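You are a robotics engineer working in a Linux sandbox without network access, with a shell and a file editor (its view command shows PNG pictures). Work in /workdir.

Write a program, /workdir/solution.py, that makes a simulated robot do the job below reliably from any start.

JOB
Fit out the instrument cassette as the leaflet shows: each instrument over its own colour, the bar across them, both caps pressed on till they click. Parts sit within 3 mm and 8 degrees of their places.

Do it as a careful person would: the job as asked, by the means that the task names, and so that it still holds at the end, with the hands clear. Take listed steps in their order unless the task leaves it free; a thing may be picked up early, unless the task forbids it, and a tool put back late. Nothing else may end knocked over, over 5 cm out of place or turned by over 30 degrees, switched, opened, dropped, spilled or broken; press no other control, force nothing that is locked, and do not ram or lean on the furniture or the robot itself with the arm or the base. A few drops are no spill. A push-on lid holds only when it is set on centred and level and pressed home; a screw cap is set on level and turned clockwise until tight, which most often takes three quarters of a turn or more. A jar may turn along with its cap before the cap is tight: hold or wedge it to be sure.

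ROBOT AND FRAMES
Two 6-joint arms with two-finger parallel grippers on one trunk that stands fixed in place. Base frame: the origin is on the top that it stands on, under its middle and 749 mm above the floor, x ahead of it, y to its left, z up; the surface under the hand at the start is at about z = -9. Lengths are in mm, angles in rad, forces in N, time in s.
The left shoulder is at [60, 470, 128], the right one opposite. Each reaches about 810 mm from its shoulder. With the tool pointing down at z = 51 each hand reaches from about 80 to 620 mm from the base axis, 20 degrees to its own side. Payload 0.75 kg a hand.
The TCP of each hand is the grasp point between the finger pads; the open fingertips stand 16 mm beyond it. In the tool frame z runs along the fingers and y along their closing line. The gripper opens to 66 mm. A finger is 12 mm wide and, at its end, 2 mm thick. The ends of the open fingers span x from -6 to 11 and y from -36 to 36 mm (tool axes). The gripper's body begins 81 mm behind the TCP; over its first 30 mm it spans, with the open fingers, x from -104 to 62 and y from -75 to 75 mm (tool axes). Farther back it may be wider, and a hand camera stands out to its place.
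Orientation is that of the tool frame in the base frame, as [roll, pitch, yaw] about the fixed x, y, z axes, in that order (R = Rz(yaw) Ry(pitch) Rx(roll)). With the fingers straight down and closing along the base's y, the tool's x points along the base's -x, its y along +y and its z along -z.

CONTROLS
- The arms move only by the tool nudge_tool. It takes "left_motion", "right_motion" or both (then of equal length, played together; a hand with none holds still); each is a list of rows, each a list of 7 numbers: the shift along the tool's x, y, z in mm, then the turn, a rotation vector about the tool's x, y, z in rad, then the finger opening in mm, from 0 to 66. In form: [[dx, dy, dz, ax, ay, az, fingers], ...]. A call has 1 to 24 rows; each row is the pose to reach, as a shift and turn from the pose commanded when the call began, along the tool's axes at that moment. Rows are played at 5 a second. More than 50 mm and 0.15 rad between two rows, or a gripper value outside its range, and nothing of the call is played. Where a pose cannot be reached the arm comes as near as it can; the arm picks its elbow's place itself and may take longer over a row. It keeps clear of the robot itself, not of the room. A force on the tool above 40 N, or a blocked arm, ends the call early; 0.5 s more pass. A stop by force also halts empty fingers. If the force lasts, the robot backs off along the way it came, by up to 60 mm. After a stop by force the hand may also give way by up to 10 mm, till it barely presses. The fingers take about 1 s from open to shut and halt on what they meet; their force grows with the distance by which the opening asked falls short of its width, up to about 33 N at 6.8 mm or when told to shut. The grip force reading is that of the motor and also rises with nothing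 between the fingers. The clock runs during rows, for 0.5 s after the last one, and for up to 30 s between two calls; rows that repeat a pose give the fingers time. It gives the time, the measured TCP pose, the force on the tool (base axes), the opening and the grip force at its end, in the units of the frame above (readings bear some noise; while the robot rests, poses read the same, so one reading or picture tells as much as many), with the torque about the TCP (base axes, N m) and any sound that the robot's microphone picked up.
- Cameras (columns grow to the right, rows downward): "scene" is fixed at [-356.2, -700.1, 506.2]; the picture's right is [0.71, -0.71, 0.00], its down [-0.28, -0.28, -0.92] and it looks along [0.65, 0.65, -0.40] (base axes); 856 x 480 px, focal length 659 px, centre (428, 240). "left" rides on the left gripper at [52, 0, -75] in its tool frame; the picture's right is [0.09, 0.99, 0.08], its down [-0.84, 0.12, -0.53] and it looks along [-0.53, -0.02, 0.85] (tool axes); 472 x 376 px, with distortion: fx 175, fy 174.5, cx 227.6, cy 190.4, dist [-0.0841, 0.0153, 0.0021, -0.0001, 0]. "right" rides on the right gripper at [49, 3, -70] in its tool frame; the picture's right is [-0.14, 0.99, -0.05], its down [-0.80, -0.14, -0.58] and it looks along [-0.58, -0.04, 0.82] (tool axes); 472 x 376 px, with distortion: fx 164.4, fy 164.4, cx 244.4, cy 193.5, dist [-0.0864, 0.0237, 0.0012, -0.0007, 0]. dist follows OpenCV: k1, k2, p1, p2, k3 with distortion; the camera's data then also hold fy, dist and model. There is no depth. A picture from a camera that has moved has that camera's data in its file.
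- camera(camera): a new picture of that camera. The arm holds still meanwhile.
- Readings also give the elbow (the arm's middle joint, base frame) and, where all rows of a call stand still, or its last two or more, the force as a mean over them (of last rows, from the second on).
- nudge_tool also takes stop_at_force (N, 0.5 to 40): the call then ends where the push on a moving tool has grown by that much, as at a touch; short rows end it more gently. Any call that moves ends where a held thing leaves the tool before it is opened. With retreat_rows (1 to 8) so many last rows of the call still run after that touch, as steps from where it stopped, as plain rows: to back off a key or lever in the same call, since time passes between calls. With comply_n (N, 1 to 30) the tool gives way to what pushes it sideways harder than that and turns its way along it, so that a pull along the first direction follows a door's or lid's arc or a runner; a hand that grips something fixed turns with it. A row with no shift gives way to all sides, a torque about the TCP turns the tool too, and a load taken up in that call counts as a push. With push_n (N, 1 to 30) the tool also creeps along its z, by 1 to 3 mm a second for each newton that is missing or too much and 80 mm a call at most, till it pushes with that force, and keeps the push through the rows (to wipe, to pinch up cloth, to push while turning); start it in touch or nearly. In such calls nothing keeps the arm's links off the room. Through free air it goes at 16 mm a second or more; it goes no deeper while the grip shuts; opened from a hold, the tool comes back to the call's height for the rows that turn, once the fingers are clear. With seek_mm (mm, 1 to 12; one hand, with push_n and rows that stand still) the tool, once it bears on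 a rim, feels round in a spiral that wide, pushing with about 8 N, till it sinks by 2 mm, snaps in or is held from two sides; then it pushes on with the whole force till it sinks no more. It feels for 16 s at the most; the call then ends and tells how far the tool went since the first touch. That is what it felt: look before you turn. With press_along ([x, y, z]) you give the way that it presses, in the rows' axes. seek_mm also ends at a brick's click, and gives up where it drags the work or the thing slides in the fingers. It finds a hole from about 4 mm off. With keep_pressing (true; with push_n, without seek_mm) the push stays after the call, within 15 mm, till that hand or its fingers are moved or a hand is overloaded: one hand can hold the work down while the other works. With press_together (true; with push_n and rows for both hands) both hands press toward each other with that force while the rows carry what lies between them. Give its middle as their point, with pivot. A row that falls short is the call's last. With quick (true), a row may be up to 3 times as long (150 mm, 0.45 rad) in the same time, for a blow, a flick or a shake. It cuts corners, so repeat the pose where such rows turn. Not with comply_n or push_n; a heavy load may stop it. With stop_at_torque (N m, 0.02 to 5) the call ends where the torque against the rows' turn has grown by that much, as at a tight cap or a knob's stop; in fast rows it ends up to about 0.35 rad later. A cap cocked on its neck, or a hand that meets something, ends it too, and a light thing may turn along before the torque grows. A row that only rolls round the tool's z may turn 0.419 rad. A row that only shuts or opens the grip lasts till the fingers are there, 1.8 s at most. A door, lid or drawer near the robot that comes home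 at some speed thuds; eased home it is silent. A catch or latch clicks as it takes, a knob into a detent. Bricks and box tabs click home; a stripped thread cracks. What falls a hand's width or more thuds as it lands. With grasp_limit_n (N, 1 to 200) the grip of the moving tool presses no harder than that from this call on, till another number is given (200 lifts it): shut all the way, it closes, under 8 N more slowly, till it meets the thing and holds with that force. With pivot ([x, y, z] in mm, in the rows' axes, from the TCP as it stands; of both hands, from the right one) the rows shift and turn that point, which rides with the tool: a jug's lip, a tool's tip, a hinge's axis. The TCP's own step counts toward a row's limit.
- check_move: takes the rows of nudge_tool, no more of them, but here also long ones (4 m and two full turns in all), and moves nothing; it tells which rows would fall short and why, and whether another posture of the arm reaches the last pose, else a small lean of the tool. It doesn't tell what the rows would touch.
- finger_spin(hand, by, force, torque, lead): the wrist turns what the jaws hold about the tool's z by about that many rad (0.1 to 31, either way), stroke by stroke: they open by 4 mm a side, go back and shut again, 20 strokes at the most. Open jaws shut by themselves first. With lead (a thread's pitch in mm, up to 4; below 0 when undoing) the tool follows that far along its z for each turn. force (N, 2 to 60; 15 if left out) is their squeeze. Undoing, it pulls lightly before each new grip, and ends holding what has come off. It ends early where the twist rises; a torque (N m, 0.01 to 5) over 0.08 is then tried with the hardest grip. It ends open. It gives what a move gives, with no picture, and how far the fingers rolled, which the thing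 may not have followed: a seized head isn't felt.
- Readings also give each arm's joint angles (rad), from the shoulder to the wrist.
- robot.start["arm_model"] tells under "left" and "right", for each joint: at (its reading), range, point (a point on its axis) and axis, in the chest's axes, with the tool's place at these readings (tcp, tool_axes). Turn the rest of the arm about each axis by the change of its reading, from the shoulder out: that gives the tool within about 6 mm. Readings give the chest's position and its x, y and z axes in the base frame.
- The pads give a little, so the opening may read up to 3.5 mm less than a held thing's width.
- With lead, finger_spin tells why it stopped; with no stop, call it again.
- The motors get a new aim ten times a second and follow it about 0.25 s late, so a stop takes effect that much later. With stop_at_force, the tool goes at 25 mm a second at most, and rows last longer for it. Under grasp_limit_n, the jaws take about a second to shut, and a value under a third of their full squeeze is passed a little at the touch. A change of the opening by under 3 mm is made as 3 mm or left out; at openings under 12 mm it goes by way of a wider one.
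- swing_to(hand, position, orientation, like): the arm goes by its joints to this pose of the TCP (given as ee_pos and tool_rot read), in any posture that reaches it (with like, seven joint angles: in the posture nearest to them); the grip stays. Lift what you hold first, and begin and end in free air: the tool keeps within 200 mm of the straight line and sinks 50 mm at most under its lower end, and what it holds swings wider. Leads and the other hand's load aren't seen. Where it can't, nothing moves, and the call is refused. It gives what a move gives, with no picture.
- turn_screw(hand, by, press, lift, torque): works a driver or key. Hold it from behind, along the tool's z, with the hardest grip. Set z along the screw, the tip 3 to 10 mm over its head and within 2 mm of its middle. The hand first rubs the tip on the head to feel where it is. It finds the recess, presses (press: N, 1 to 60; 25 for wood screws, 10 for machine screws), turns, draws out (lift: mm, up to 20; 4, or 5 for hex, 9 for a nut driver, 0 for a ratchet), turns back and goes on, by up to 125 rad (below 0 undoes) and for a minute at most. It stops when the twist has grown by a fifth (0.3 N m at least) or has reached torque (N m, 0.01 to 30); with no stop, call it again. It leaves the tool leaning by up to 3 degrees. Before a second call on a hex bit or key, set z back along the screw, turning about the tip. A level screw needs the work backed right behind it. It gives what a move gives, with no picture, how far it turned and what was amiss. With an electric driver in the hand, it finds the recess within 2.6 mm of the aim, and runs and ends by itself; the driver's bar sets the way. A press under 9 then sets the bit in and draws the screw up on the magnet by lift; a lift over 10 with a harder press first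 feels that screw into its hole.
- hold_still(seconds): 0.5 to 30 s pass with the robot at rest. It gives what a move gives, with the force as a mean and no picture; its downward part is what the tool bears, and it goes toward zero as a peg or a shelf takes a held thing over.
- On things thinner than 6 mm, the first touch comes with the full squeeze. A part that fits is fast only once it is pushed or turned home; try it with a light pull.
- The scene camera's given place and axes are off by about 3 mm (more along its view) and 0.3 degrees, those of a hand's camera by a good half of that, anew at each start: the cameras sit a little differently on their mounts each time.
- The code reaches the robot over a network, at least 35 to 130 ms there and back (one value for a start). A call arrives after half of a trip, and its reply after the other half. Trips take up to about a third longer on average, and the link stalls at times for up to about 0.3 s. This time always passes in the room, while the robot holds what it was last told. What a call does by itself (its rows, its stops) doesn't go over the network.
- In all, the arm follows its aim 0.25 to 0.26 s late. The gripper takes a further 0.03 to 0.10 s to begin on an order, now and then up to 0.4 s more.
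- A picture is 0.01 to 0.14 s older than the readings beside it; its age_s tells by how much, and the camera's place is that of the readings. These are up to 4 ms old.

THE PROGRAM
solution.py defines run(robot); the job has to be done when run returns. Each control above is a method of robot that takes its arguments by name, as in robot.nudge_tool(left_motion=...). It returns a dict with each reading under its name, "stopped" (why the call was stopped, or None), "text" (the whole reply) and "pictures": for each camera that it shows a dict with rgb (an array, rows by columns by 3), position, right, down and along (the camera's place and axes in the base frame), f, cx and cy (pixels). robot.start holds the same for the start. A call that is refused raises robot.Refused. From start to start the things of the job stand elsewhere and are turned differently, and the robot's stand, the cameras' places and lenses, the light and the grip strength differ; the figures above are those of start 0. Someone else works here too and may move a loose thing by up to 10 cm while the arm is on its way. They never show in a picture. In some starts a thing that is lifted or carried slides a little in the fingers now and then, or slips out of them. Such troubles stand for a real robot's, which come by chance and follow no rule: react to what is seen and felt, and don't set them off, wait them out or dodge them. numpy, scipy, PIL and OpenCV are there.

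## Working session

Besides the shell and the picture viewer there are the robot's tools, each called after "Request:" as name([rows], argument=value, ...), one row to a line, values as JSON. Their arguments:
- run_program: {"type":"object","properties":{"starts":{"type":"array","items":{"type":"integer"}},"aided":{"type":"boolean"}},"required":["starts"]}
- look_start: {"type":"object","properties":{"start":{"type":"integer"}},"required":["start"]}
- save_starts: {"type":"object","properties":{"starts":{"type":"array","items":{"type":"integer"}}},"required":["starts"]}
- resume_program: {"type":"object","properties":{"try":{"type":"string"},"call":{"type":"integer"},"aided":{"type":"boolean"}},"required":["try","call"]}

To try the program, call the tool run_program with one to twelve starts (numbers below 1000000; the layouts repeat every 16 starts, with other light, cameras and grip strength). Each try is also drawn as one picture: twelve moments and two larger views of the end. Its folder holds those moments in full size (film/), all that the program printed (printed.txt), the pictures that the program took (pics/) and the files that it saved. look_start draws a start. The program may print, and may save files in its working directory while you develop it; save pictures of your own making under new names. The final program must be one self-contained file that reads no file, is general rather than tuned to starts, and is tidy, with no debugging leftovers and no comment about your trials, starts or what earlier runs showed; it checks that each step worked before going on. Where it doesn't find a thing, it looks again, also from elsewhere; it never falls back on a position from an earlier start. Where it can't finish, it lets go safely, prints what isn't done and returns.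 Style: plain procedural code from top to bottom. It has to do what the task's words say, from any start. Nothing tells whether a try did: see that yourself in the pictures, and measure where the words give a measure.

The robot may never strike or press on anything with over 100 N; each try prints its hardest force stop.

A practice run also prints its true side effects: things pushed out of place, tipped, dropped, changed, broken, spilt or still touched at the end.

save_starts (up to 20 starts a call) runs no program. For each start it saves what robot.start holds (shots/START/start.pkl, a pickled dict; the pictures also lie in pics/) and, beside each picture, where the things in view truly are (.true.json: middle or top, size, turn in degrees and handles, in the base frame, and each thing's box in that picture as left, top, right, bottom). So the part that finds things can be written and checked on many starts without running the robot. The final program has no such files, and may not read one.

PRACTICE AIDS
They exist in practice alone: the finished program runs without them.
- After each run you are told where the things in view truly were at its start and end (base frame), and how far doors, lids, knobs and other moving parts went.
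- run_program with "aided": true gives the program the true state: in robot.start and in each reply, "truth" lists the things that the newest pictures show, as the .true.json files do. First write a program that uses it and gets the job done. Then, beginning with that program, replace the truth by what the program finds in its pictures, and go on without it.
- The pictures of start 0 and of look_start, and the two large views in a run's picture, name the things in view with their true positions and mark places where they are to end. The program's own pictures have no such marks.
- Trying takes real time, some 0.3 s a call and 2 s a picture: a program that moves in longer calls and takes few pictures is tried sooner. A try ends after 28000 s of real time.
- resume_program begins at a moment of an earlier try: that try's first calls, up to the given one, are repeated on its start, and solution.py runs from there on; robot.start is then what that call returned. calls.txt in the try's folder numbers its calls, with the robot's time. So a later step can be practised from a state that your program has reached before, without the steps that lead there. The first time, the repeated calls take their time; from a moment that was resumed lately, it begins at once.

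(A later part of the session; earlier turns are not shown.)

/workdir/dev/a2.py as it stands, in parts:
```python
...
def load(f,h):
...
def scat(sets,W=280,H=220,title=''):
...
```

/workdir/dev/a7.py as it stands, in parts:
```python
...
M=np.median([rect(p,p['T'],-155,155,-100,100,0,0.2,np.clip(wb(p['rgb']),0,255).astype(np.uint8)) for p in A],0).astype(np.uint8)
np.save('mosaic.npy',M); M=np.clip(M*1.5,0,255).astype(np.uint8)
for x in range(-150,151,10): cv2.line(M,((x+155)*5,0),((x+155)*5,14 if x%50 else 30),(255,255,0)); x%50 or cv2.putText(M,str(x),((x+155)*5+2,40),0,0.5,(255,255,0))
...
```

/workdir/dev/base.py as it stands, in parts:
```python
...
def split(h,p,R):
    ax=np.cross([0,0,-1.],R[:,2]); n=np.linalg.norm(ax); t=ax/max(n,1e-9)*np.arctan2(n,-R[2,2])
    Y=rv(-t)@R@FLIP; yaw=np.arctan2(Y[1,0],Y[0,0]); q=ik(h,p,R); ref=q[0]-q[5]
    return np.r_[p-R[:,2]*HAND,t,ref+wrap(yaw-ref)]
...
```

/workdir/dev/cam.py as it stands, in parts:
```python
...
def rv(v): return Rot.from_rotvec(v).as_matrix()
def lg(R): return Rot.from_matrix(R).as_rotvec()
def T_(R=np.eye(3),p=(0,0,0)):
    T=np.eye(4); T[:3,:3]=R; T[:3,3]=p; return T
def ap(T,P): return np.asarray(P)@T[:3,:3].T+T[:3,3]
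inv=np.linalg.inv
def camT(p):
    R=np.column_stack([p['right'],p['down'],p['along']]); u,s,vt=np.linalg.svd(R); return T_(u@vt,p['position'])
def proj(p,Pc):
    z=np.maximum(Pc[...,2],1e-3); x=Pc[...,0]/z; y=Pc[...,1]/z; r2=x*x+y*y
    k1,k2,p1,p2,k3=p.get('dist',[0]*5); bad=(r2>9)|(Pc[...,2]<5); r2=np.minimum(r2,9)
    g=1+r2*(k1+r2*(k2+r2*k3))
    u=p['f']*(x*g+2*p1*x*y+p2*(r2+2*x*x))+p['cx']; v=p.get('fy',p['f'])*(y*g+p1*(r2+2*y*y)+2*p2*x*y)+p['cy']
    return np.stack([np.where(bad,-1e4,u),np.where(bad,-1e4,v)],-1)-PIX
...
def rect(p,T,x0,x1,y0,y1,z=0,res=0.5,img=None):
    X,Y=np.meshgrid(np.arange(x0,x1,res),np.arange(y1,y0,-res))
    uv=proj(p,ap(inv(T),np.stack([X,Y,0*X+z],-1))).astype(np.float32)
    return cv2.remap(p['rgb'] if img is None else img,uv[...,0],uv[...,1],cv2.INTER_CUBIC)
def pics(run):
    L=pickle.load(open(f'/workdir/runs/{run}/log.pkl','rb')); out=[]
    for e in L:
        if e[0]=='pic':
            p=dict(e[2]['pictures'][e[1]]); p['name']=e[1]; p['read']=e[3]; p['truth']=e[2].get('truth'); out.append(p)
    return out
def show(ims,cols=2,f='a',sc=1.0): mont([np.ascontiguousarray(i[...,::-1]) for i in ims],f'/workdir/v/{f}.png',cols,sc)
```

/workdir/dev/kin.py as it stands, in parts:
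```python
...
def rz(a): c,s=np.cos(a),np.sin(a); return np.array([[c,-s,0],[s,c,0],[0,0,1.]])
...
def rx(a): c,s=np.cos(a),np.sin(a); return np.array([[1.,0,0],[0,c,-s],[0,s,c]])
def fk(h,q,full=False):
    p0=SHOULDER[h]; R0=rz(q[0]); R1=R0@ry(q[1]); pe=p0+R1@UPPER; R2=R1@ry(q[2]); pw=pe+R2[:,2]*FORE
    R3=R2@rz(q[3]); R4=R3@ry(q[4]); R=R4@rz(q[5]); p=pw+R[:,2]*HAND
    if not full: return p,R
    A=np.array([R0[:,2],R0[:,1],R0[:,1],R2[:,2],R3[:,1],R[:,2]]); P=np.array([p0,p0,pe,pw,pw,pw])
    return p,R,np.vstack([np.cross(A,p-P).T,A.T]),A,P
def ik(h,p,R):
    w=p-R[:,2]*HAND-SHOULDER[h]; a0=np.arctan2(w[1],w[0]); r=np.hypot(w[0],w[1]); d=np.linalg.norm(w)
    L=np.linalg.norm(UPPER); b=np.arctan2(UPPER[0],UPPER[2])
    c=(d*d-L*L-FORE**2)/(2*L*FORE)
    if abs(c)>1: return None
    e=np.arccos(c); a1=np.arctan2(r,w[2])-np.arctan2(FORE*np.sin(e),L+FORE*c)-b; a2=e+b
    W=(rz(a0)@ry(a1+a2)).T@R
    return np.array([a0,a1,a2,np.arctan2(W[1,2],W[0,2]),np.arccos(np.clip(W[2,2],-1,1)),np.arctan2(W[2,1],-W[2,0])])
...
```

View /workdir/v/a.png

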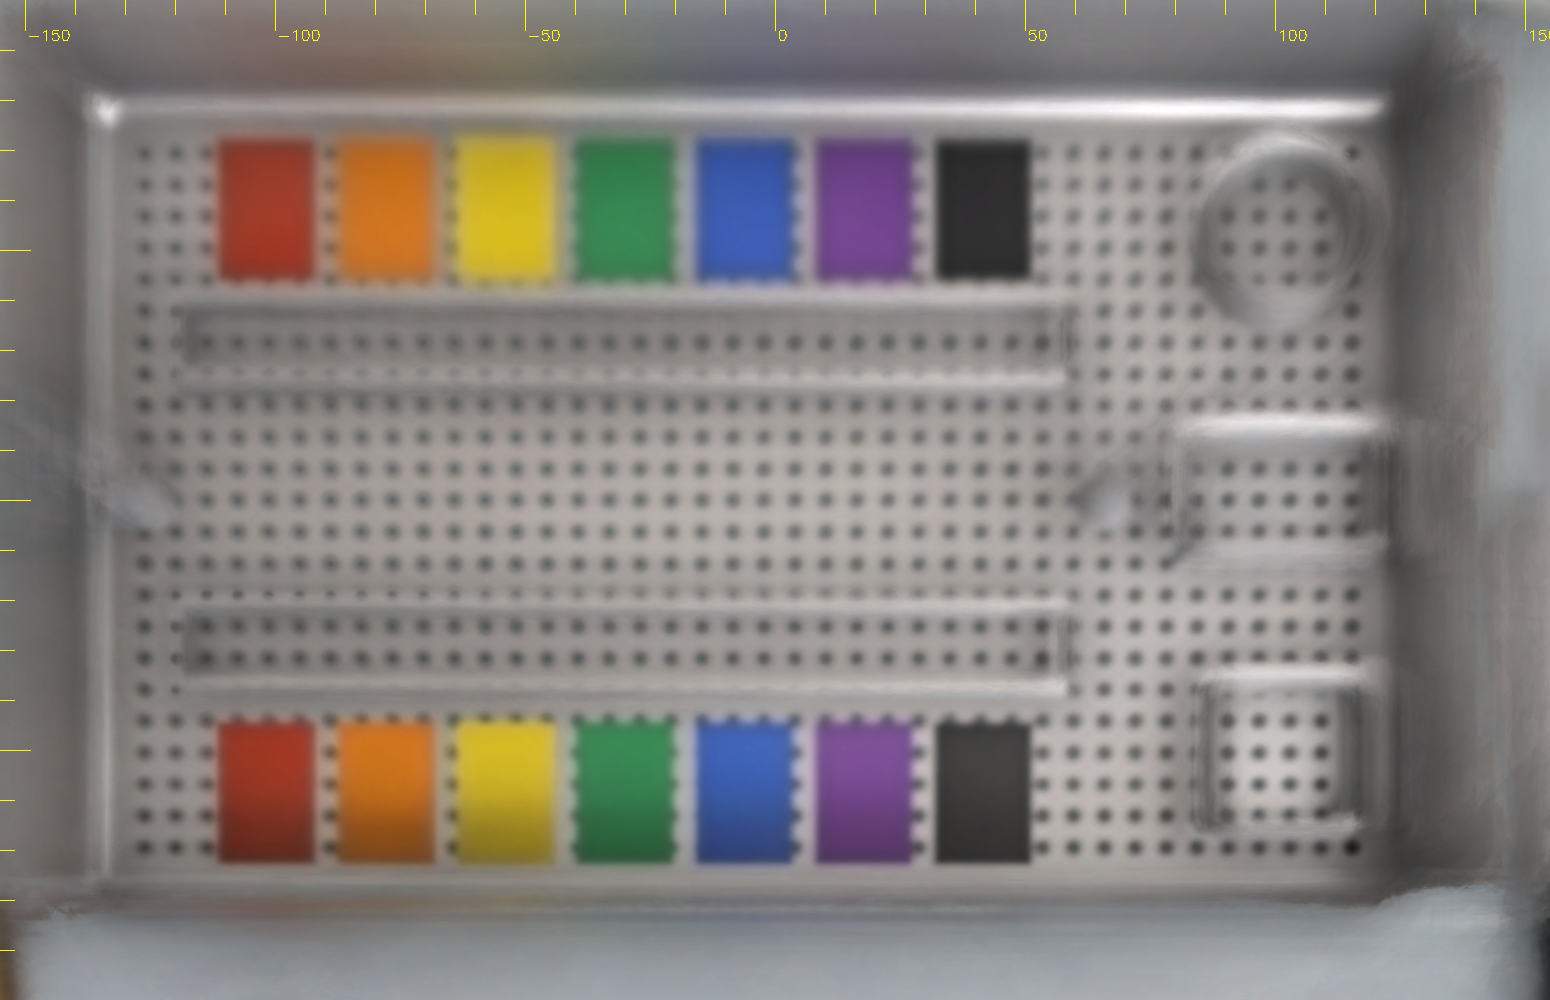

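```bash
cd /workdir/dev; cat > a8.py <<'EOF'
from cam import *
from a2 import scat
out=pickle.load(open('cal2.pkl','rb'))
def readT(p):
    h=p['name']; r=p['read']; return T_(Rot.from_euler('xyz',r[h+'_tool_rot']).as_matrix(),r[h+'_ee_pos'])
def grav(h,q):
    p,R,J,A,P=fk(h,q,True)
    ms=[(1,0.79,P[1]+(P[2]-P[1])*0.7),(2,0.74,P[2]+(P[3]-P[2])*0.55),(4,0.9,P[3]+R@[-5,0,75])]
    return np.array([sum(m*9.81*np.cross(c-P[j],[0,0,-1])@A[j]/1000 for k,m,c in ms if k>=j or k==4) for j in range(6)])
def prep(R):
    for h in('left','right'):
        Q=[p for p in R if p['name']==h]
        Ms=[inv(readT(p))@camT(p) for p in Q]
        M=T_(Rot.from_matrix([m[:3,:3] for m in Ms]).mean().as_matrix(),np.mean([m[:3,3] for m in Ms],0))
        if R is out[0][0]: print('mount noise',np.std([m[:3,3] for m in Ms],0),np.std([lg(M[:3,:3].T@m[:3,:3]) for m in Ms],0)*1000)
        for p in Q:
            p['M']=M; T=camT(p)@inv(M) if USECAM else readT(p); p['q']=ik(h,T[:3,3],T[:3,:3]); p['g']=grav(h,p['q'])
USECAM=int(sys.argv[1]) if len(sys.argv)>1 else 0
def model(p,a,mode):
    q=p['q']+a[:6]+a[12:18]*p['g']
    if mode>0: q=q+a[18:24]*np.sin(p['q'])+a[24:30]*np.cos(p['q'])
    t,R=fk(p['name'],q)
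    return T_(R,t)@p['M']@T_(rv(a[6:9]),a[9:12])
if __name__=='__main__':
  for mode in (0,1):
    sets=[]
    for s,(R,C,G) in out.items():
        prep(R)
        sig=np.r_[[.05]*6,[.003]*3,[2]*3,[.02]*6,[.02]*12]
        c0=np.r_[C[:3,3],np.arctan2(C[1,0],C[0,0]),1.05]
        def true(p,c):
            T=p['T'].copy(); T[0,3]+=5.41; T[:3,3]*=c[4]; return T_(rz(c[3]),c[:3])@T
        def f(x):
            c=x[:5]; o=[]
            for p in R:
                a=x[5:35] if p['name']=='left' else x[35:]
                A=model(p,a,mode); B=true(p,c); o.append(np.r_[(A[:3,3]-B[:3,3])/.5,lg(A[:3,:3]@B[:3,:3].T)/.002])
            return np.r_[np.ravel(o),x[5:35]/sig,x[35:]/sig,(c-c0)/[.4,.4,1,.005,1]]
        r=least_squares(f,np.r_[c0,np.zeros(60)],x_scale=np.r_[1,1,1,.01,.01,sig,sig],loss='soft_l1',max_nfev=15)
        E=r.fun[:6*len(R)].reshape(-1,6)*[.5,.5,.5,2,2,2]
        print(mode,s,r.x[:4]-c0[:4],'scale %.4f'%r.x[4],'res',E.std(0))
        for a in(r.x[5:35],r.x[35:]): print('   off',a[:6]*1000,'cam',a[6:9]*1000,a[9:12],'compl',a[12:18]*1000); mode and print('      ',a[18:]*1000)
        for h,a in(('left',r.x[5:35]),('right',r.x[35:])):
            D=[]
            for p in R:
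                if p['name']==h:
                    B=true(p,r.x[:5])@inv(p['M']@T_(rv(a[6:9]),a[9:12])); D.append((p['q'],p['g'],(ik(h,B[:3,3],B[:3,:3])-p['q']-a[:6])*1000))
            sets.append(np.array(D))
    if mode==0: cv2.imwrite('../v/a.png',np.vstack([np.hstack([scat([(D[:,k,j],D[:,2,j]) for D in sets],title='j%d %s'%(j,'qg'[k])) for j in range(6)]) for k in(0,1)]))
EOF
python3 a8.py 0; python3 a8.py 1 | grep scale
```

```text
mount noise [0.15 0.18 0.19] [0.62 0.79 0.72]
mount noise [0.13 0.16 0.16] [0.78 1.15 0.67]
0 0 [ 0.    0.02  0.11 -0.  ] scale 1.0548 res [1.77 2.43 1.19 2.58 4.79 3.06]
   off [-25.34  26.2   -0.2   91.09 -30.81  19.91] cam [-0.15 -0.17  0.01] [-0.18  0.12  0.48] compl [ 0.    0.15 -0.1  -1.67 -0.21 -0.06]
   off [  7.12  15.02  -1.11 -23.53 -11.91  -5.99] cam [ 0.11 -0.05 -0.09] [0.24 0.16 0.29] compl [ 0.   -0.45 -0.04 -0.15 -0.29 -0.02]
0 1 [ 0.03  0.03  0.16 -0.  ] scale 1.0560 res [ 3.39  3.35  2.34  2.49  3.86 10.98]
   off [-20.5   29.75   2.91  64.52 -66.31 -21.15] cam [-0.18  0.08 -0.04] [-0.07  0.21  0.8 ] compl [-0.    1.01  2.33 -0.42 -1.08 -0.05]
   off [  7.69  14.42  -2.26 -40.1   -2.68 -30.97] cam [ 0.18  0.07 -0.1 ] [0.12 0.3  0.24] compl [-0.    2.52 -2.   -0.34  0.06  0.02]
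0 2 [-0.    0.01 -0.    0.  ] scale 1.0500 res [1.12 1.36 1.73 9.2  9.2  5.33]
   off [-5.24  4.5  -0.23 18.67 -0.32  8.32] cam [-0.02  0.    0.03] [-0.    0.01  0.03] compl [-0.    1.4  -0.11 -0.03 -0.02 -0.01]
   off [-7.08 -0.32  4.47 -1.79 12.82  6.27] cam [ 0.04 -0.01  0.02] [ 0.03  0.01 -0.03] compl [-0.   -0.53  2.83 -0.08  0.27 -0.01]
mount noise [0.15 0.18 0.19] [0.62 0.79 0.72]
mount noise [0.13 0.16 0.16] [0.78 1.15 0.67]
1 0 [ 0.    0.02  0.08 -0.  ] scale 1.0536 res [1.88 2.85 0.98 3.   4.95 8.82]
   off [-16.84  19.38  -0.07  71.54 -24.77  10.59] cam [-0.15 -0.14 -0.01] [-0.14  0.09  0.36] compl [-0.    0.78  0.06 -1.49 -0.44 -0.02]
       [ 1.15 -2.63  0.96  1.88 -3.52 -0.38 -3.38  4.69 -2.59 11.21 -1.13 -0.8 ]
   off [  6.1   11.09  -1.07 -20.25 -10.57  -6.1 ] cam [ 0.08 -0.04 -0.07] [0.18 0.13 0.22] compl [-0.   -0.04 -0.17 -0.14 -0.29 -0.02]
       [ 0.17 -1.61  0.02  0.26 -1.35  0.03  1.68  2.58 -0.55 -3.2  -0.96  0.06]
1 1 [ 0.03  0.03  0.15 -0.  ] scale 1.0556 res [ 3.42  3.34  2.05  2.49  4.43 12.63]
   off [-18.44  27.3    3.06  58.74 -59.49 -23.31] cam [-0.17  0.07 -0.05] [-0.06  0.19  0.74] compl [-0.    0.76  2.38 -0.37 -1.05 -0.03]
       [ 0.49 -3.34  0.23 -0.02 -8.14 -1.82 -4.93  4.67 -1.34  9.28 -4.55 -1.03]
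   off [  7.83  13.49  -2.27 -37.1   -3.32 -32.15] cam [ 0.2   0.07 -0.1 ] [0.09 0.27 0.22] compl [-0.    2.39 -1.96 -0.19  0.01  0.03]
       [ 0.64 -1.43  0.43  0.36 -0.48  1.19  1.7   3.55 -1.65 -5.85 -0.17 -1.3 ]
1 2 [-0.    0.01 -0.    0.  ] scale 1.0500 res [1.11 1.39 1.68 8.3  8.34 5.11]
   off [-4.91  4.41 -0.22 18.09 -0.44  7.15] cam [-0.02  0.    0.03] [-0.    0.01  0.03] compl [-0.    1.28 -0.11 -0.03 -0.03 -0.01]
       [ 0.61 -0.35 -0.11 -0.08 -0.03 -0.35 -0.49  0.7  -0.27  2.84 -0.08  0.59]
   off [-6.07 -0.29  4.09 -1.88 12.62  6.22] cam [ 0.05 -0.01  0.02] [ 0.03  0.01 -0.02] compl [ 0.   -0.48  2.59 -0.08  0.27 -0.01]
       [-0.93 -0.05  0.53  0.17  1.91 -0.31 -0.26 -0.03  0.36 -0.27  0.49  0.71]
0 0 [ 0.01  0.02  0.11 -0.  ] scale 1.0547 res [1.8  2.41 1.21 2.49 4.74 2.96]
0 1 [ 0.03  0.03  0.16 -0.  ] scale 1.0560 res [ 3.61  3.31  2.24  2.41  3.48 11.28]
0 2 [-0.    0.01 -0.    0.  ] scale 1.0500 res [1.08 1.41 1.74 8.8  9.05 5.27]
1 0 [ 0.02  0.01  0.11 -0.  ] scale 1.0550 res [1.68 2.28 1.05 2.85 6.76 3.23]
1 1 [ 0.03  0.03  0.15 -0.  ] scale 1.0556 res [ 3.73  3.29  2.01  2.27  4.47 13.7 ]
1 2 [ 0.01  0.    0.   -0.  ] scale 1.0504 res [1.08 1.25 1.53 6.07 4.52 3.6 ]
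```

View /workdir/v/a.png

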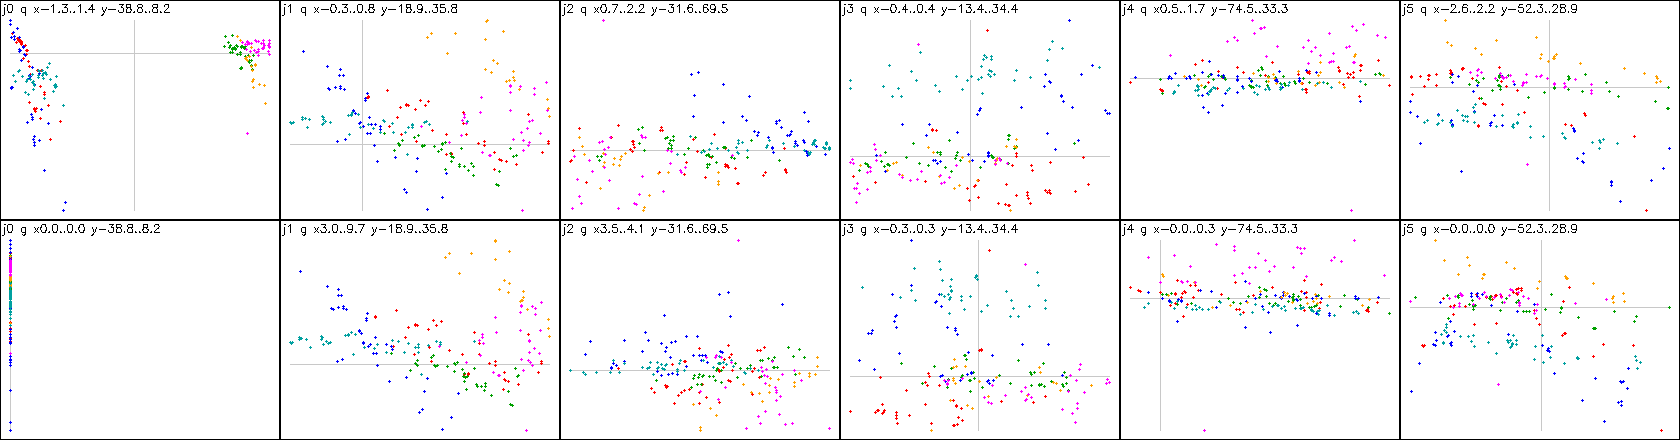

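```bash
cd /workdir/dev; cat >> cam.py <<'EOF'
def gn(f,x,sig,its=6):
    x=np.array(x,float)
    for it in range(its):
        r=f(x); J=np.array([(f(x+d*1e-4)-r)/1e-4 for d in np.diag(sig)]).T
        x=x-np.linalg.solve(J.T@J+1e-9*np.eye(len(x)),J.T@r)*sig
    class R: pass
    R.x=x; R.fun=f(x); R.sd=np.sqrt(np.diag(inv(J.T@J+1e-9*np.eye(len(x)))))*sig; return R
EOF
sed -i 's/r=least_squares(f,np.r_\[c0,np.zeros(60)\].*/r=gn(f,np.r_[c0,np.zeros(60)],np.r_[1,1,1,.01,.01,sig,sig],4)/' a8.py; python3 a8.py 0 | grep -v noise
```

```text
0 0 [ 1.42 -0.09  0.57 -0.01] scale 1.0826 res [0.39 0.3  0.27 1.07 1.38 1.34]
   off [-29.03  17.43 -10.82  79.74 -13.12  33.81] cam [-2.01 -1.84 -0.6 ] [-1.46 -0.13  2.32] compl [ 0.    0.06  1.2  -1.02 -5.43 -8.28]
   off [  7.53   9.92 -11.91 -25.78  -3.08   5.23] cam [ 1.5  -0.38 -0.31] [ 1.13  0.35 -2.51] compl [ 0.   -0.4   1.84 -1.15 -0.42  7.24]
0 1 [ 1.23 -1.3   0.65 -0.02] scale 1.1216 res [0.33 0.41 0.42 1.4  1.52 1.48]
   off [-31.3    9.75 -14.97  63.65 -29.07 -16.94] cam [-0.69  1.72  1.1 ] [-0.59 -1.23  1.52] compl [ 0.   -0.31  3.99  0.31 -1.57 -4.3 ]
   off [  4.82  18.44   1.34 -44.71  13.26  -6.7 ] cam [2.96 0.44 0.31] [ 1.49 -0.72 -4.69] compl [  0.    -0.25  -1.25   9.25 -12.45   9.45]
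0 2 [-0.46  0.18  1.54 -0.  ] scale 1.0383 res [0.96 0.6  1.41 5.28 2.2  3.27]
   off [-13.7    6.75 -16.49  40.63   1.82  -8.8 ] cam [1.74 0.47 0.44] [-0.61 -0.41  3.36] compl [ 0.   -0.26  4.32 -1.33 -8.08 -8.93]
   off [-7.36 13.5   5.01 -2.19 31.12  6.72] cam [ 4.54 -0.19  0.  ] [ 1.77 -0.73  1.67] compl [ 0.   -0.49 -4.73 -8.37 20.77 -0.33]
1 0 [ 1.5   0.1   0.23 -0.01] scale 1.0863 res [0.3  0.25 0.24 1.14 1.2  1.29]
   off [-22.26  10.83 -11.32  82.37 -19.84  33.02] cam [-2.52 -1.94 -0.64] [-1.36 -0.29  2.3 ] compl [ 0.    0.74  2.14 17.53 -5.91  5.55]
       [ 5.79  1.35 -2.55  9.39  8.5  -1.37 -3.76  0.28 -5.68 -2.2   1.21 -0.73]
   off [  6.39   9.17 -19.88 -29.45  -0.96   4.87] cam [ 0.92 -0.35 -0.31] [ 1.07  0.32 -2.86] compl [ 0.   -0.01  2.26 15.22 11.03  3.13]
       [ -0.62   4.55   7.16   8.4    1.14  -0.07   3.9   -3.94  -7.53   3.75 -10.18   0.24]
1 1 [ 1.4  -1.04  0.49 -0.02] scale 1.1270 res [0.25 0.24 0.38 1.31 1.39 1.52]
   off [-32.98   1.91 -21.3   55.4  -22.88 -16.18] cam [-1.01  1.79  1.16] [-0.56 -1.24  0.82] compl [ 0.    2.02  3.13 17.13 -3.9   3.99]
       [-2.09 -9.58  8.04  9.12 -3.61 -0.53  0.85 -5.11 -7.76  8.22 -4.2  -0.46]
   off [  9.44   8.58  -6.88 -41.29   4.1   -6.11] cam [2.82 0.06 0.04] [ 1.36 -1.   -5.09] compl [ 0.    2.44 -2.46  1.6  -1.28 10.1 ]
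       [ -5.87  -6.54  16.1   -7.91  12.89  -0.3    2.47 -10.86  -9.03  -3.45  -5.51  -1.99]
1 2 [-0.64  0.21  1.84 -0.  ] scale 1.0331 res [0.94 0.59 1.4  5.3  2.16 3.21]
   off [-15.12  28.55 -23.72  39.18  11.53  -9.22] cam [1.87 0.52 0.5 ] [-0.62  0.01  2.9 ] compl [  0.    -4.25   6.96  -0.81 -16.09  -3.76]
       [ -4.54  16.53   1.9    0.97 -14.9   -1.    -4.32   0.61   7.65   1.71  -1.2   -0.86]
   off [-14.02   5.37   7.51 -23.82  21.09  10.05] cam [ 4.55 -0.36 -0.09] [ 1.77 -0.37  1.66] compl [ 0.   -0.54 -5.39 -3.95 17.37 -6.61]
       [ 5.88  3.22 -1.83  1.32  8.41  1.11  3.62 11.    1.69 22.23  5.21 -3.65]
```

View /workdir/v/a.png

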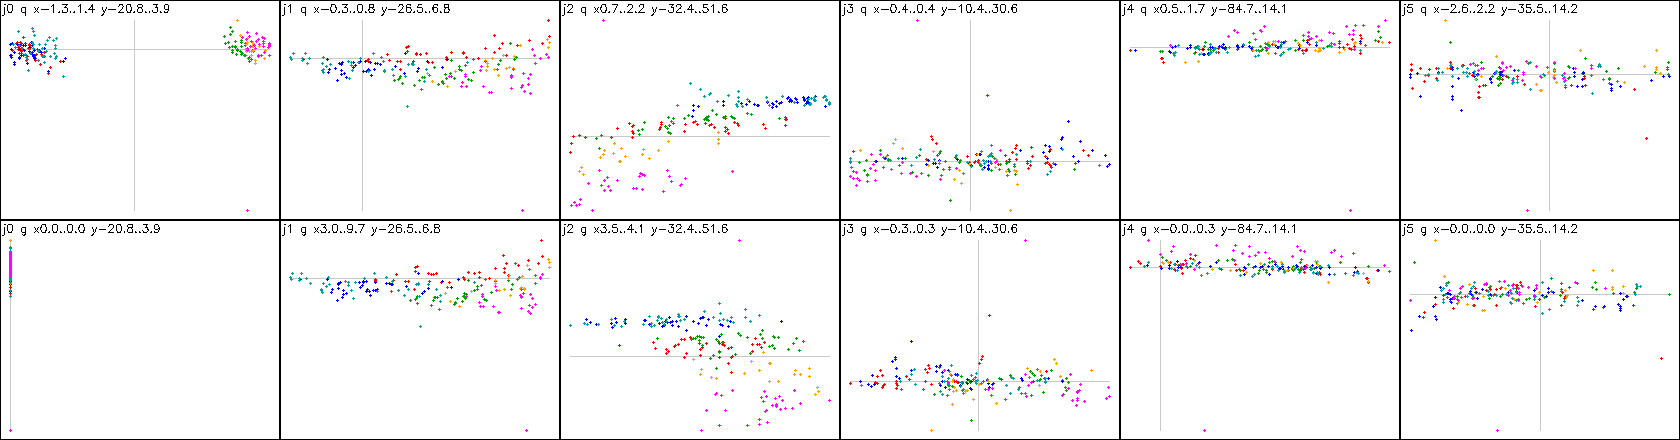

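```bash
cd /workdir/dev; cat > a9.py <<'EOF'
from a5 import *
M=np.load('mosaic.npy').astype(float); ch=M.max(2)-M.min(2)
def edges(pr,x):
    out=[]; l,n=ndi.label(pr>22)
    for i in range(1,n+1):
        I=np.nonzero(l==i)[0]
        if len(I)<60: continue
        a,b=I[0],I[-1]; hl=pr[a+20]/2; hr=pr[b-20]/2
        out.append((np.interp(hl,pr[a-8:a+14],x[a-8:a+14]),np.interp(-hr,-pr[b-14:b+8],x[b-14:b+8])))
    return np.array(out)
x=np.arange(-155,155,.2)+5.41
for v in(55,-52):
    e=edges(ch[(100-v)*5-20:(100-v)*5+20].mean(0),x); print(e.mean(1),np.diff(e).ravel(),np.polyfit(range(6),e.mean(1),1).round(3).tolist())
y=np.arange(-100,100,.2)
for u in(-102,-78,-54,-30,-6): print(-edges(ch[:,(u+155)*5-20:(u+155)*5+20].mean(1),y).ravel())
K=26/23.9
out=pickle.load(open('cal2.pkl','rb')); A=[p for s in out for p in out[s][0]]
for p in A: p['T'][0,3]+=5.41; p['T'][:3,3]*=K
pickle.dump(out,open('cal3.pkl','wb'))
def ruler(im,x0,y1,res,step=5):
    im=np.ascontiguousarray(im); H,W=im.shape[:2]
    for x in range(int(np.ceil(x0/step))*step,int(x0+W*res),step):
        c=int((x-x0)/res); cv2.line(im,(c,0),(c,6),(255,255,0)); x%(2*step) or cv2.putText(im,str(x),(c-8,18),0,0.35,(255,255,0))
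        for y in range(int(y1//step)*step,int(y1-H*res),-step): im[min(H-1,int((y1-y)/res)),c]=(255,0,0)
    for y in range(int(y1//step)*step,int(y1-H*res),-step):
        r=int((y1-y)/res); cv2.line(im,(0,r),(6,r),(255,255,0)); y%(2*step) or cv2.putText(im,str(y),(8,r+4),0,0.35,(255,255,0))
    return im
ims=[]
for u in(-131,77.5):
    def score(p):
        d=p['T'][:3,3]-[u,0,25]; uv=proj(p,ap(inv(p['T']),[u,0,25]))
        if not(20<uv[0]<450 and 20<uv[1]<350) or p['rgb'][int(uv[1])-12:int(uv[1])+12,int(uv[0])-12:int(uv[0])+12].mean()<70: return 0
        return np.hypot(*d[:2])/(d@d)
    B=sorted(A,key=score)[::-1][:15:3]
    for p in B:
        d=p['T'][:3,3]-[u,0,0]; a=np.arctan2(d[1],d[0]); F=T_(rz(a+np.pi/2)@rx(np.pi/2),[u,0,0])
        im=rect(p,inv(F)@p['T'],-16,16,-8,52,0,0.1).astype(float); im=ruler(np.clip(im*130/im.mean(),0,255).astype(np.uint8),-16,52,.1)
        cv2.putText(im,'az%d el%d'%(np.degrees(a),np.degrees(np.arctan2(d[2]-25,np.hypot(*d[:2])))),(40,590),0,.5,(255,255,0)); ims.append(im)
show(ims,5)
EOF
python3 a9.py; sed -n '/^def ruler/,/return im/p' a9.py >> cam.py
```

```text
Traceback (most recent call last):
  File "/workdir/dev/a9.py", line 13, in <module>
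    e=edges(ch[(100-v)*5-20:(100-v)*5+20].mean(0),x); print(e.mean(1),np.diff(e).ravel(),np.polyfit(range(6),e.mean(1),1).round(3).tolist())
                                                                                         ~~~~~~~~~~^^^^^^^^^^^^^^^^^^^^^^
TypeError: expected x and y to have same length
```

View /workdir/v/a.png

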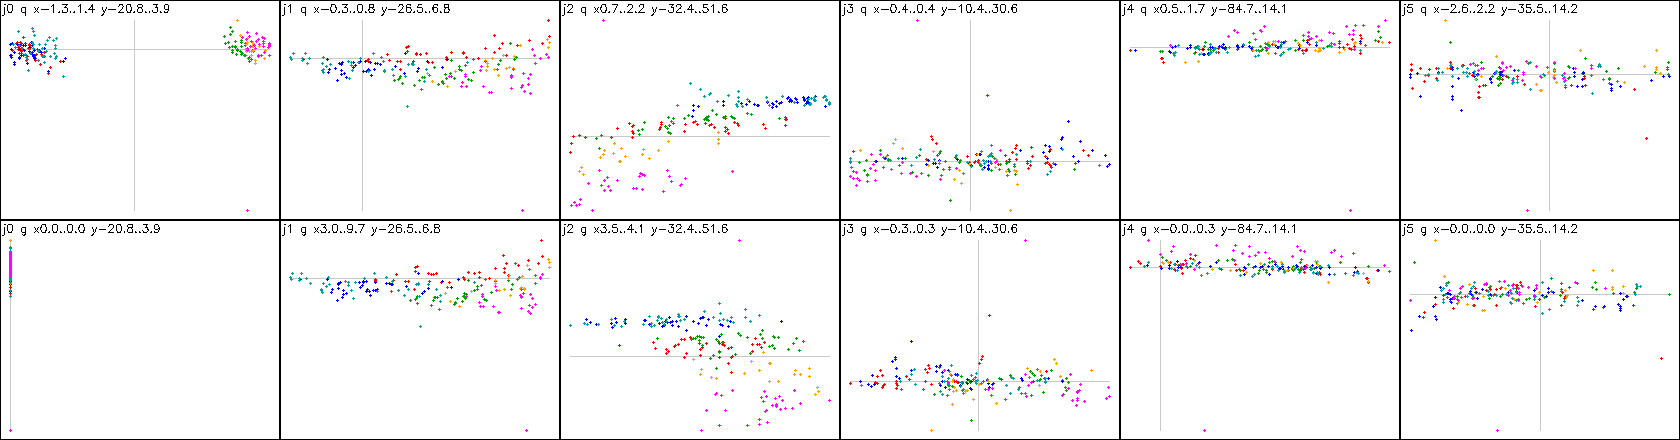

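```bash
cd /workdir/dev; rm ../v/a.png; sed -i 's/pr>22/pr>42/; s/pr\[a-8:a+14\],x\[a-8:a+14\]/pr[a-5:a+14],x[a-5:a+14]/; s/-pr\[b-14:b+8\],x\[b-14:b+8\]/-pr[b-13:b+6],x[b-13:b+6]/' a9.py; python3 a9.py
```

```text
[-96.14 -72.25 -48.84 -24.79  -0.74  23.31] [20.56 20.73 20.3  17.6  19.15 17.8 ] [23.881, -96.276]
[-96.23 -72.5  -48.61 -24.59  -0.77  23.21] [19.83 19.86 19.74 18.4  19.33 17.6 ] [23.897, -96.325]
[ 72.47  43.96 -44.5  -71.6 ]
[ 72.65  43.83 -44.4  -72.48]
[ 72.67  43.87 -44.39 -72.6 ]
[ 70.4  45.4 -44.8 -64. ]
[ 72.15  44.23 -44.42 -72.  ]
```

View /workdir/v/a.png

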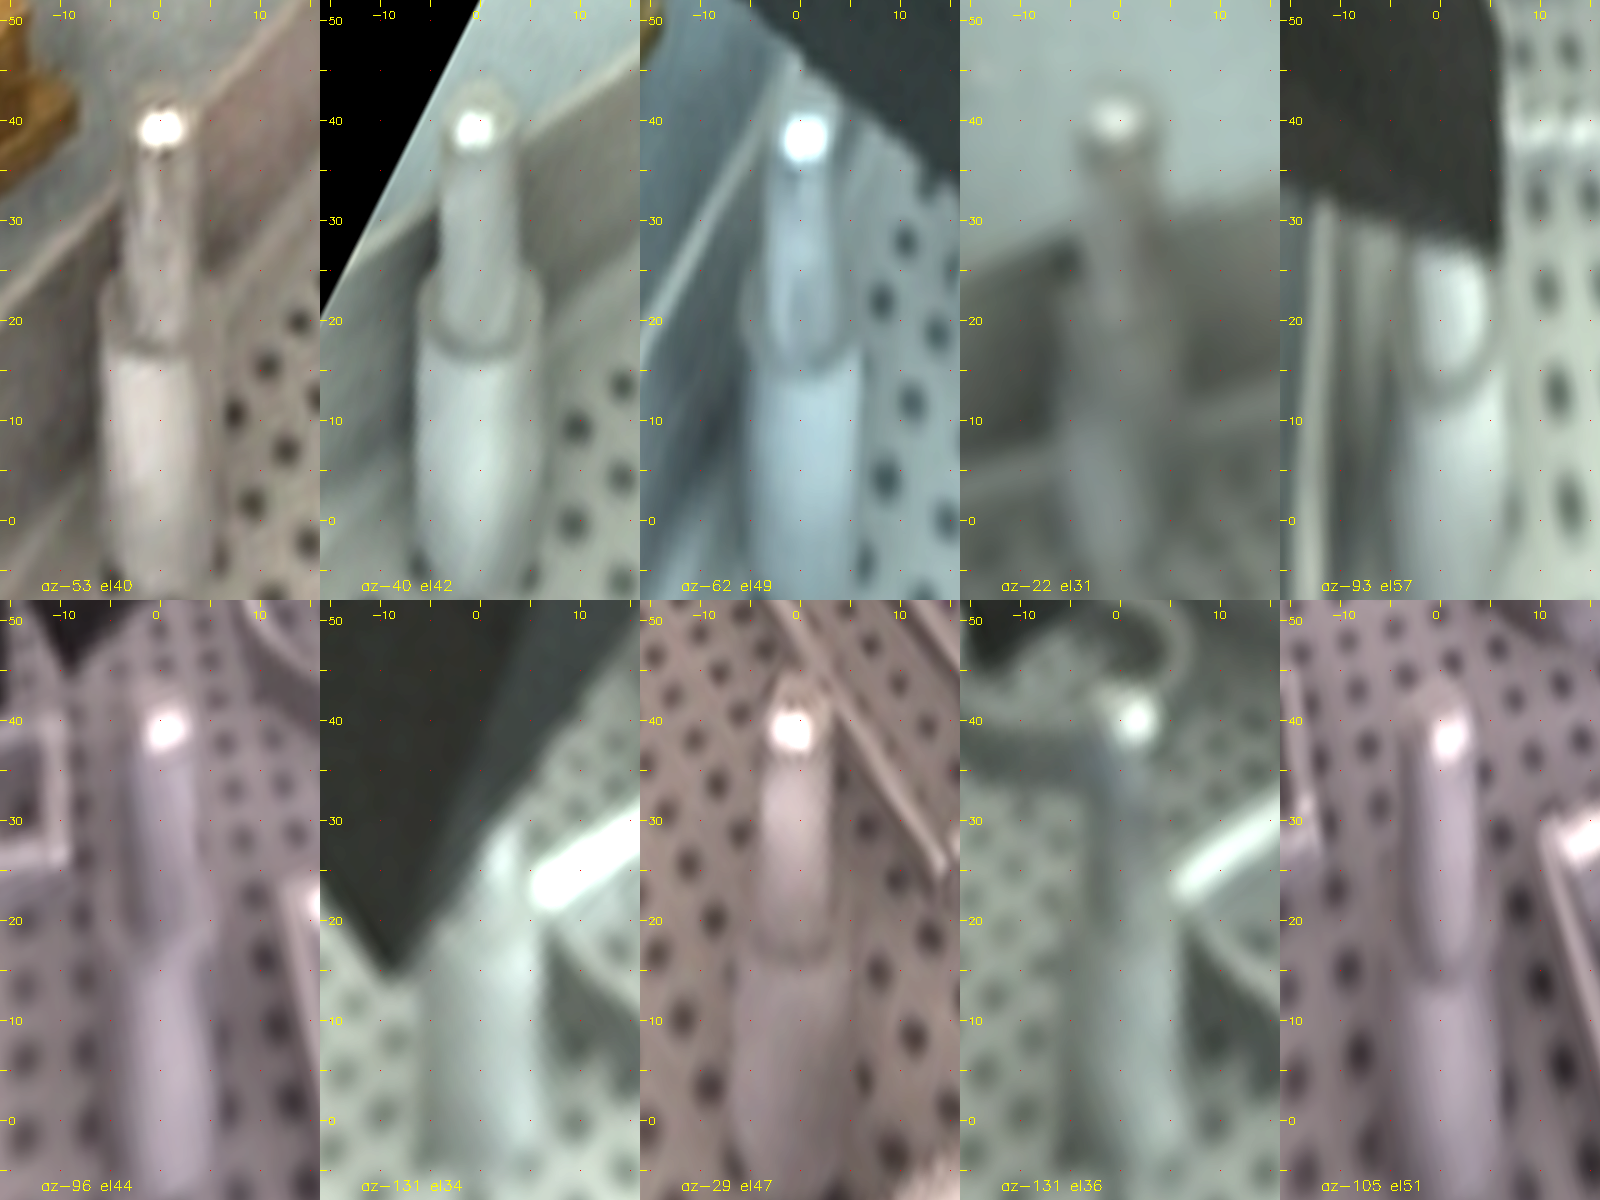

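```bash
cd /workdir/dev; rm ../v/a.png; cat > a10.py <<'EOF'
from a5 import *
out=pickle.load(open('cal3.pkl','rb')); A=[p for s in out for p in out[s][0] if p['T'][2,3]<230]
def norm(p):
    g=p['rgb'].astype(np.float32).mean(2); return g
def section(axis,fixed,a0,a1,z0=-3,z1=26,res=0.1):
    a=np.arange(a0,a1,res); z=np.arange(z1,z0,-res); Aa,Z=np.meshgrid(a,z); acc=[];ang=[]
    for p in A:
        g=np.log(norm(p)+5); c=p['T'][:3,3]; w=np.arange(a0-40,a1+40,res)
        F,W=np.meshgrid(fixed,w); P=np.stack([F,W,0*W] if axis==1 else [W,F,0*W],-1)
        uv=proj(p,ap(inv(p['T']),P)).astype(np.float32); s=cv2.remap(g,uv[...,0],uv[...,1],cv2.INTER_CUBIC)
        if s[350:-350].min()<3.3: continue
        pr=np.abs(np.gradient(ndi.gaussian_filter1d(s.mean(1),1.5))); pr/=np.percentile(pr,95); pr=np.minimum(pr,1)*(pr>=ndi.maximum_filter1d(pr,5)); pr=ndi.gaussian_filter1d(pr,1.5)
        acc.append(np.interp(c[axis]+(Aa-c[axis])*c[2]/(c[2]-Z),w,pr)); ang.append(np.arctan2(c[axis]-a.mean(),c[2]))
    ang=np.array(ang); wt=1/(np.exp(-(ang[:,None]-ang)**2/.005).sum(1)); m=np.tensordot(wt,acc,1); m=(m/m.max()*255).astype(np.uint8)
    return ruler(np.dstack([m]*3),a0,z1,res)
ims=[section(1,np.arange(-60,10,1.),14,48,z1=12,res=.05),section(1,np.arange(-60,10,1.),-48,-14,z1=12,res=.05),
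section(0,np.arange(-38,-30,1.),50,84,z1=12,res=.05),section(0,np.arange(-38,-30,1.),-140,-106,z1=12,res=.05),
section(1,np.arange(108,120,1.),-34,34,z1=16),section(0,np.arange(-6,6,1.),85,153),
section(1,np.arange(108,120,1.),-95,-27),section(0,np.arange(-60,-48,1.),85,153),
section(1,np.arange(112,116,1.),27,95),section(0,np.arange(54,58,1.),85,153)]
show(ims,2)
EOF
python3 a10.py
```

```text
(no output)
```

View /workdir/v/a.png

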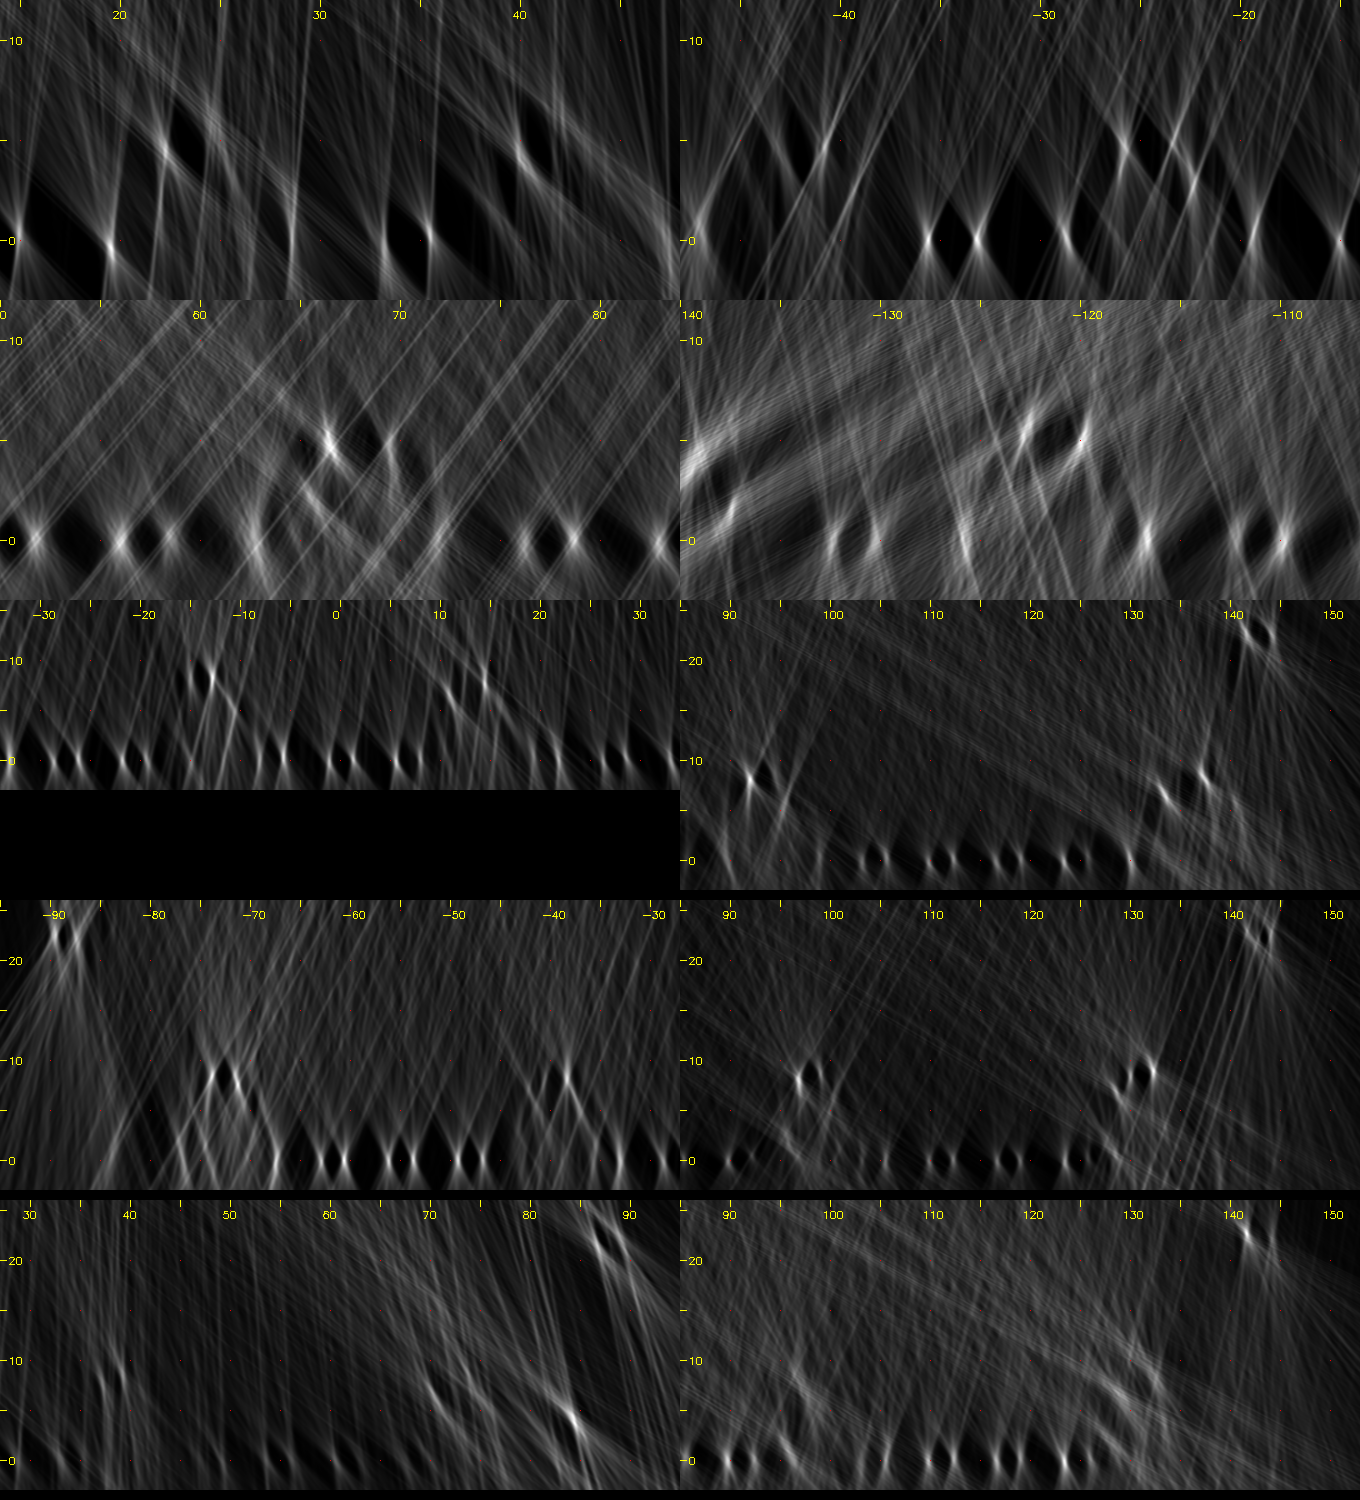

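Request:
save_starts(starts=[16,32,25,41])

```text
shots/16: start.pkl, pics/000_scene.true.json, pics/000_right.true.json, pics/000_left.true.json
shots/32: start.pkl, pics/000_scene.true.json, pics/000_right.true.json, pics/000_left.true.json
shots/25: start.pkl, pics/000_scene.true.json, pics/000_right.true.json, pics/000_left.true.json
shots/41: start.pkl, pics/000_scene.true.json, pics/000_right.true.json, pics/000_left.true.json
```

```bash
cd /workdir/dev; rm ../v/a.png; python3 -c "
import json
for i in (0,16,32,9,25,41):
    T={}
    for c in ['scene','left','right']:
        for t in json.load(open(f'/workdir/shots/{i}/pics/000_{c}.true.json'))['things']: T[t['name']]=t
    print(i,[(n[:4],T[n]['centre'],T[n]['yaw'],max(T[n]['size'])) for n in ('hold-down bar','red mirror','purple burnisher') if n in T])
"
cat > a11.py <<'EOF'
from a8 import *
R,C,G=pickle.load(open('cal3.pkl','rb'))[0]; prep(R)
sig=np.r_[[.05]*6,[.003]*3,[2]*3,[.003]*6,[.02]*12]; c0=np.r_[374,22,-5,np.radians(-91),1.0]
def true(p,c):
    T=p['T'].copy(); T[:3,3]*=c[4]; return T_(rz(c[3]),c[:3])@T
def f(x):
    o=[]
    for p in R:
        A=model(p,x[5:35] if p['name']=='left' else x[35:],0); B=true(p,x[:5]); o.append(np.r_[(A[:3,3]-B[:3,3])/.4,lg(A[:3,:3]@B[:3,:3].T)/.0015])
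    return np.r_[np.ravel(o),x[5:35]/sig,x[35:]/sig,(x[:5]-c0)/[10,10,10,.1,1]]
r=gn(f,np.r_[c0,np.zeros(60)],np.r_[1,1,1,.01,.01,sig,sig],4); print(r.x[:5].round(4).tolist(),r.sd[:5])
P=pics('006_start0'); names=[int(f.split('/')[-1][:3]) for f in sorted(glob.glob('../runs/006_start0/pics/*.png'))][3:]; prep(P)
for p in P:
    p['M']=[q for q in R if q['name']==p['name']][0]['M']; p['T']=model(p,r.x[5:35] if p['name']=='left' else r.x[35:],0)
P=dict(zip(names,P)); pickle.dump(P,open('p6.pkl','wb'))
def view(n,F,*a,gain=1.3): return ruler(np.clip(rect(P[n],inv(F)@P[n]['T'],*a)*gain,0,255).astype(np.uint8),a[0],a[3],a[5])
comb=T_(rz(np.radians(-99)),[184,-121,-8.6]); bar=T_(rz(np.radians(-6)),[258,-298,-8.6]); side=lambda F,y:F@T_(rx(np.pi/2),[0,y,0])
yel=T_(rz(np.radians(4)),[309,243,10.4])
ims=[view(192,side(comb,-6.6),-100,100,-6,40,0,.12,gain=1.8),view(192,comb,-100,100,-18,14,20.2,.12,gain=1.8),view(228,bar,-60,140,-16,16,11.4,.12),view(256,yel,-100,100,-14,14,0,.12),view(273,yel,-100,100,-14,14,0,.12)]
ims.append(np.hstack([view(205,T_(rz(np.radians(-45)),[343,-212,-8.6]),-25,25,-25,25,28,.15),view(215,T_(rz(np.radians(-36)),[420,-224,-8.6]),-25,25,-25,25,31,.15),view(215,T_(rz(0),[387,-271,-8.6]),-25,25,-25,25,32.6,.15),view(243,T_(rz(0),[464,255,-8.6]),-25,25,-25,25,15.4,.15),view(228,side(T_(rz(np.radians(-45)),[343,-212,-8.6]),-10.5),-25,25,-5,45,0,.15)]))
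show([np.vstack([np.pad(i,((0,0),(0,1680-i.shape[1]),(0,0))) for i in ims])])
EOF
python3 a11.py
```

```text
0 [('hold', [258.0, -298.0, -3.0], -6.0, 222.0), ('red ', [300.0, 365.0, 10.0], -86.0, 156.0), ('purp', [309.0, 243.0, 10.0], 94.0, 155.0)]
16 [('hold', [258.0, -298.0, -3.0], -6.0, 222.0), ('red ', [300.0, 365.0, 10.0], -86.0, 156.0), ('purp', [309.0, 243.0, 10.0], 94.0, 155.0)]
32 [('hold', [258.0, -298.0, -3.0], -6.0, 222.0), ('red ', [300.0, 365.0, 10.0], -86.0, 156.0), ('purp', [309.0, 243.0, 10.0], 94.0, 155.0)]
9 [('hold', [296.0, -290.0, 4.0], -10.0, 217.0), ('red ', [349.0, 271.0, 17.0], 99.0, 153.0), ('purp', [323.0, 427.0, 17.0], -81.0, 152.0)]
25 [('hold', [296.0, -290.0, 4.0], -10.0, 217.0), ('red ', [349.0, 271.0, 17.0], 99.0, 153.0), ('purp', [323.0, 427.0, 17.0], -81.0, 152.0)]
41 [('hold', [296.0, -290.0, 4.0], -10.0, 217.0), ('red ', [349.0, 271.0, 17.0], 99.0, 153.0), ('purp', [323.0, 427.0, 17.0], -81.0, 152.0)]
[377.2486, 21.6938, -6.8418, -1.6012, 0.9947] [0.35 0.31 0.44 0.   0.  ]
```

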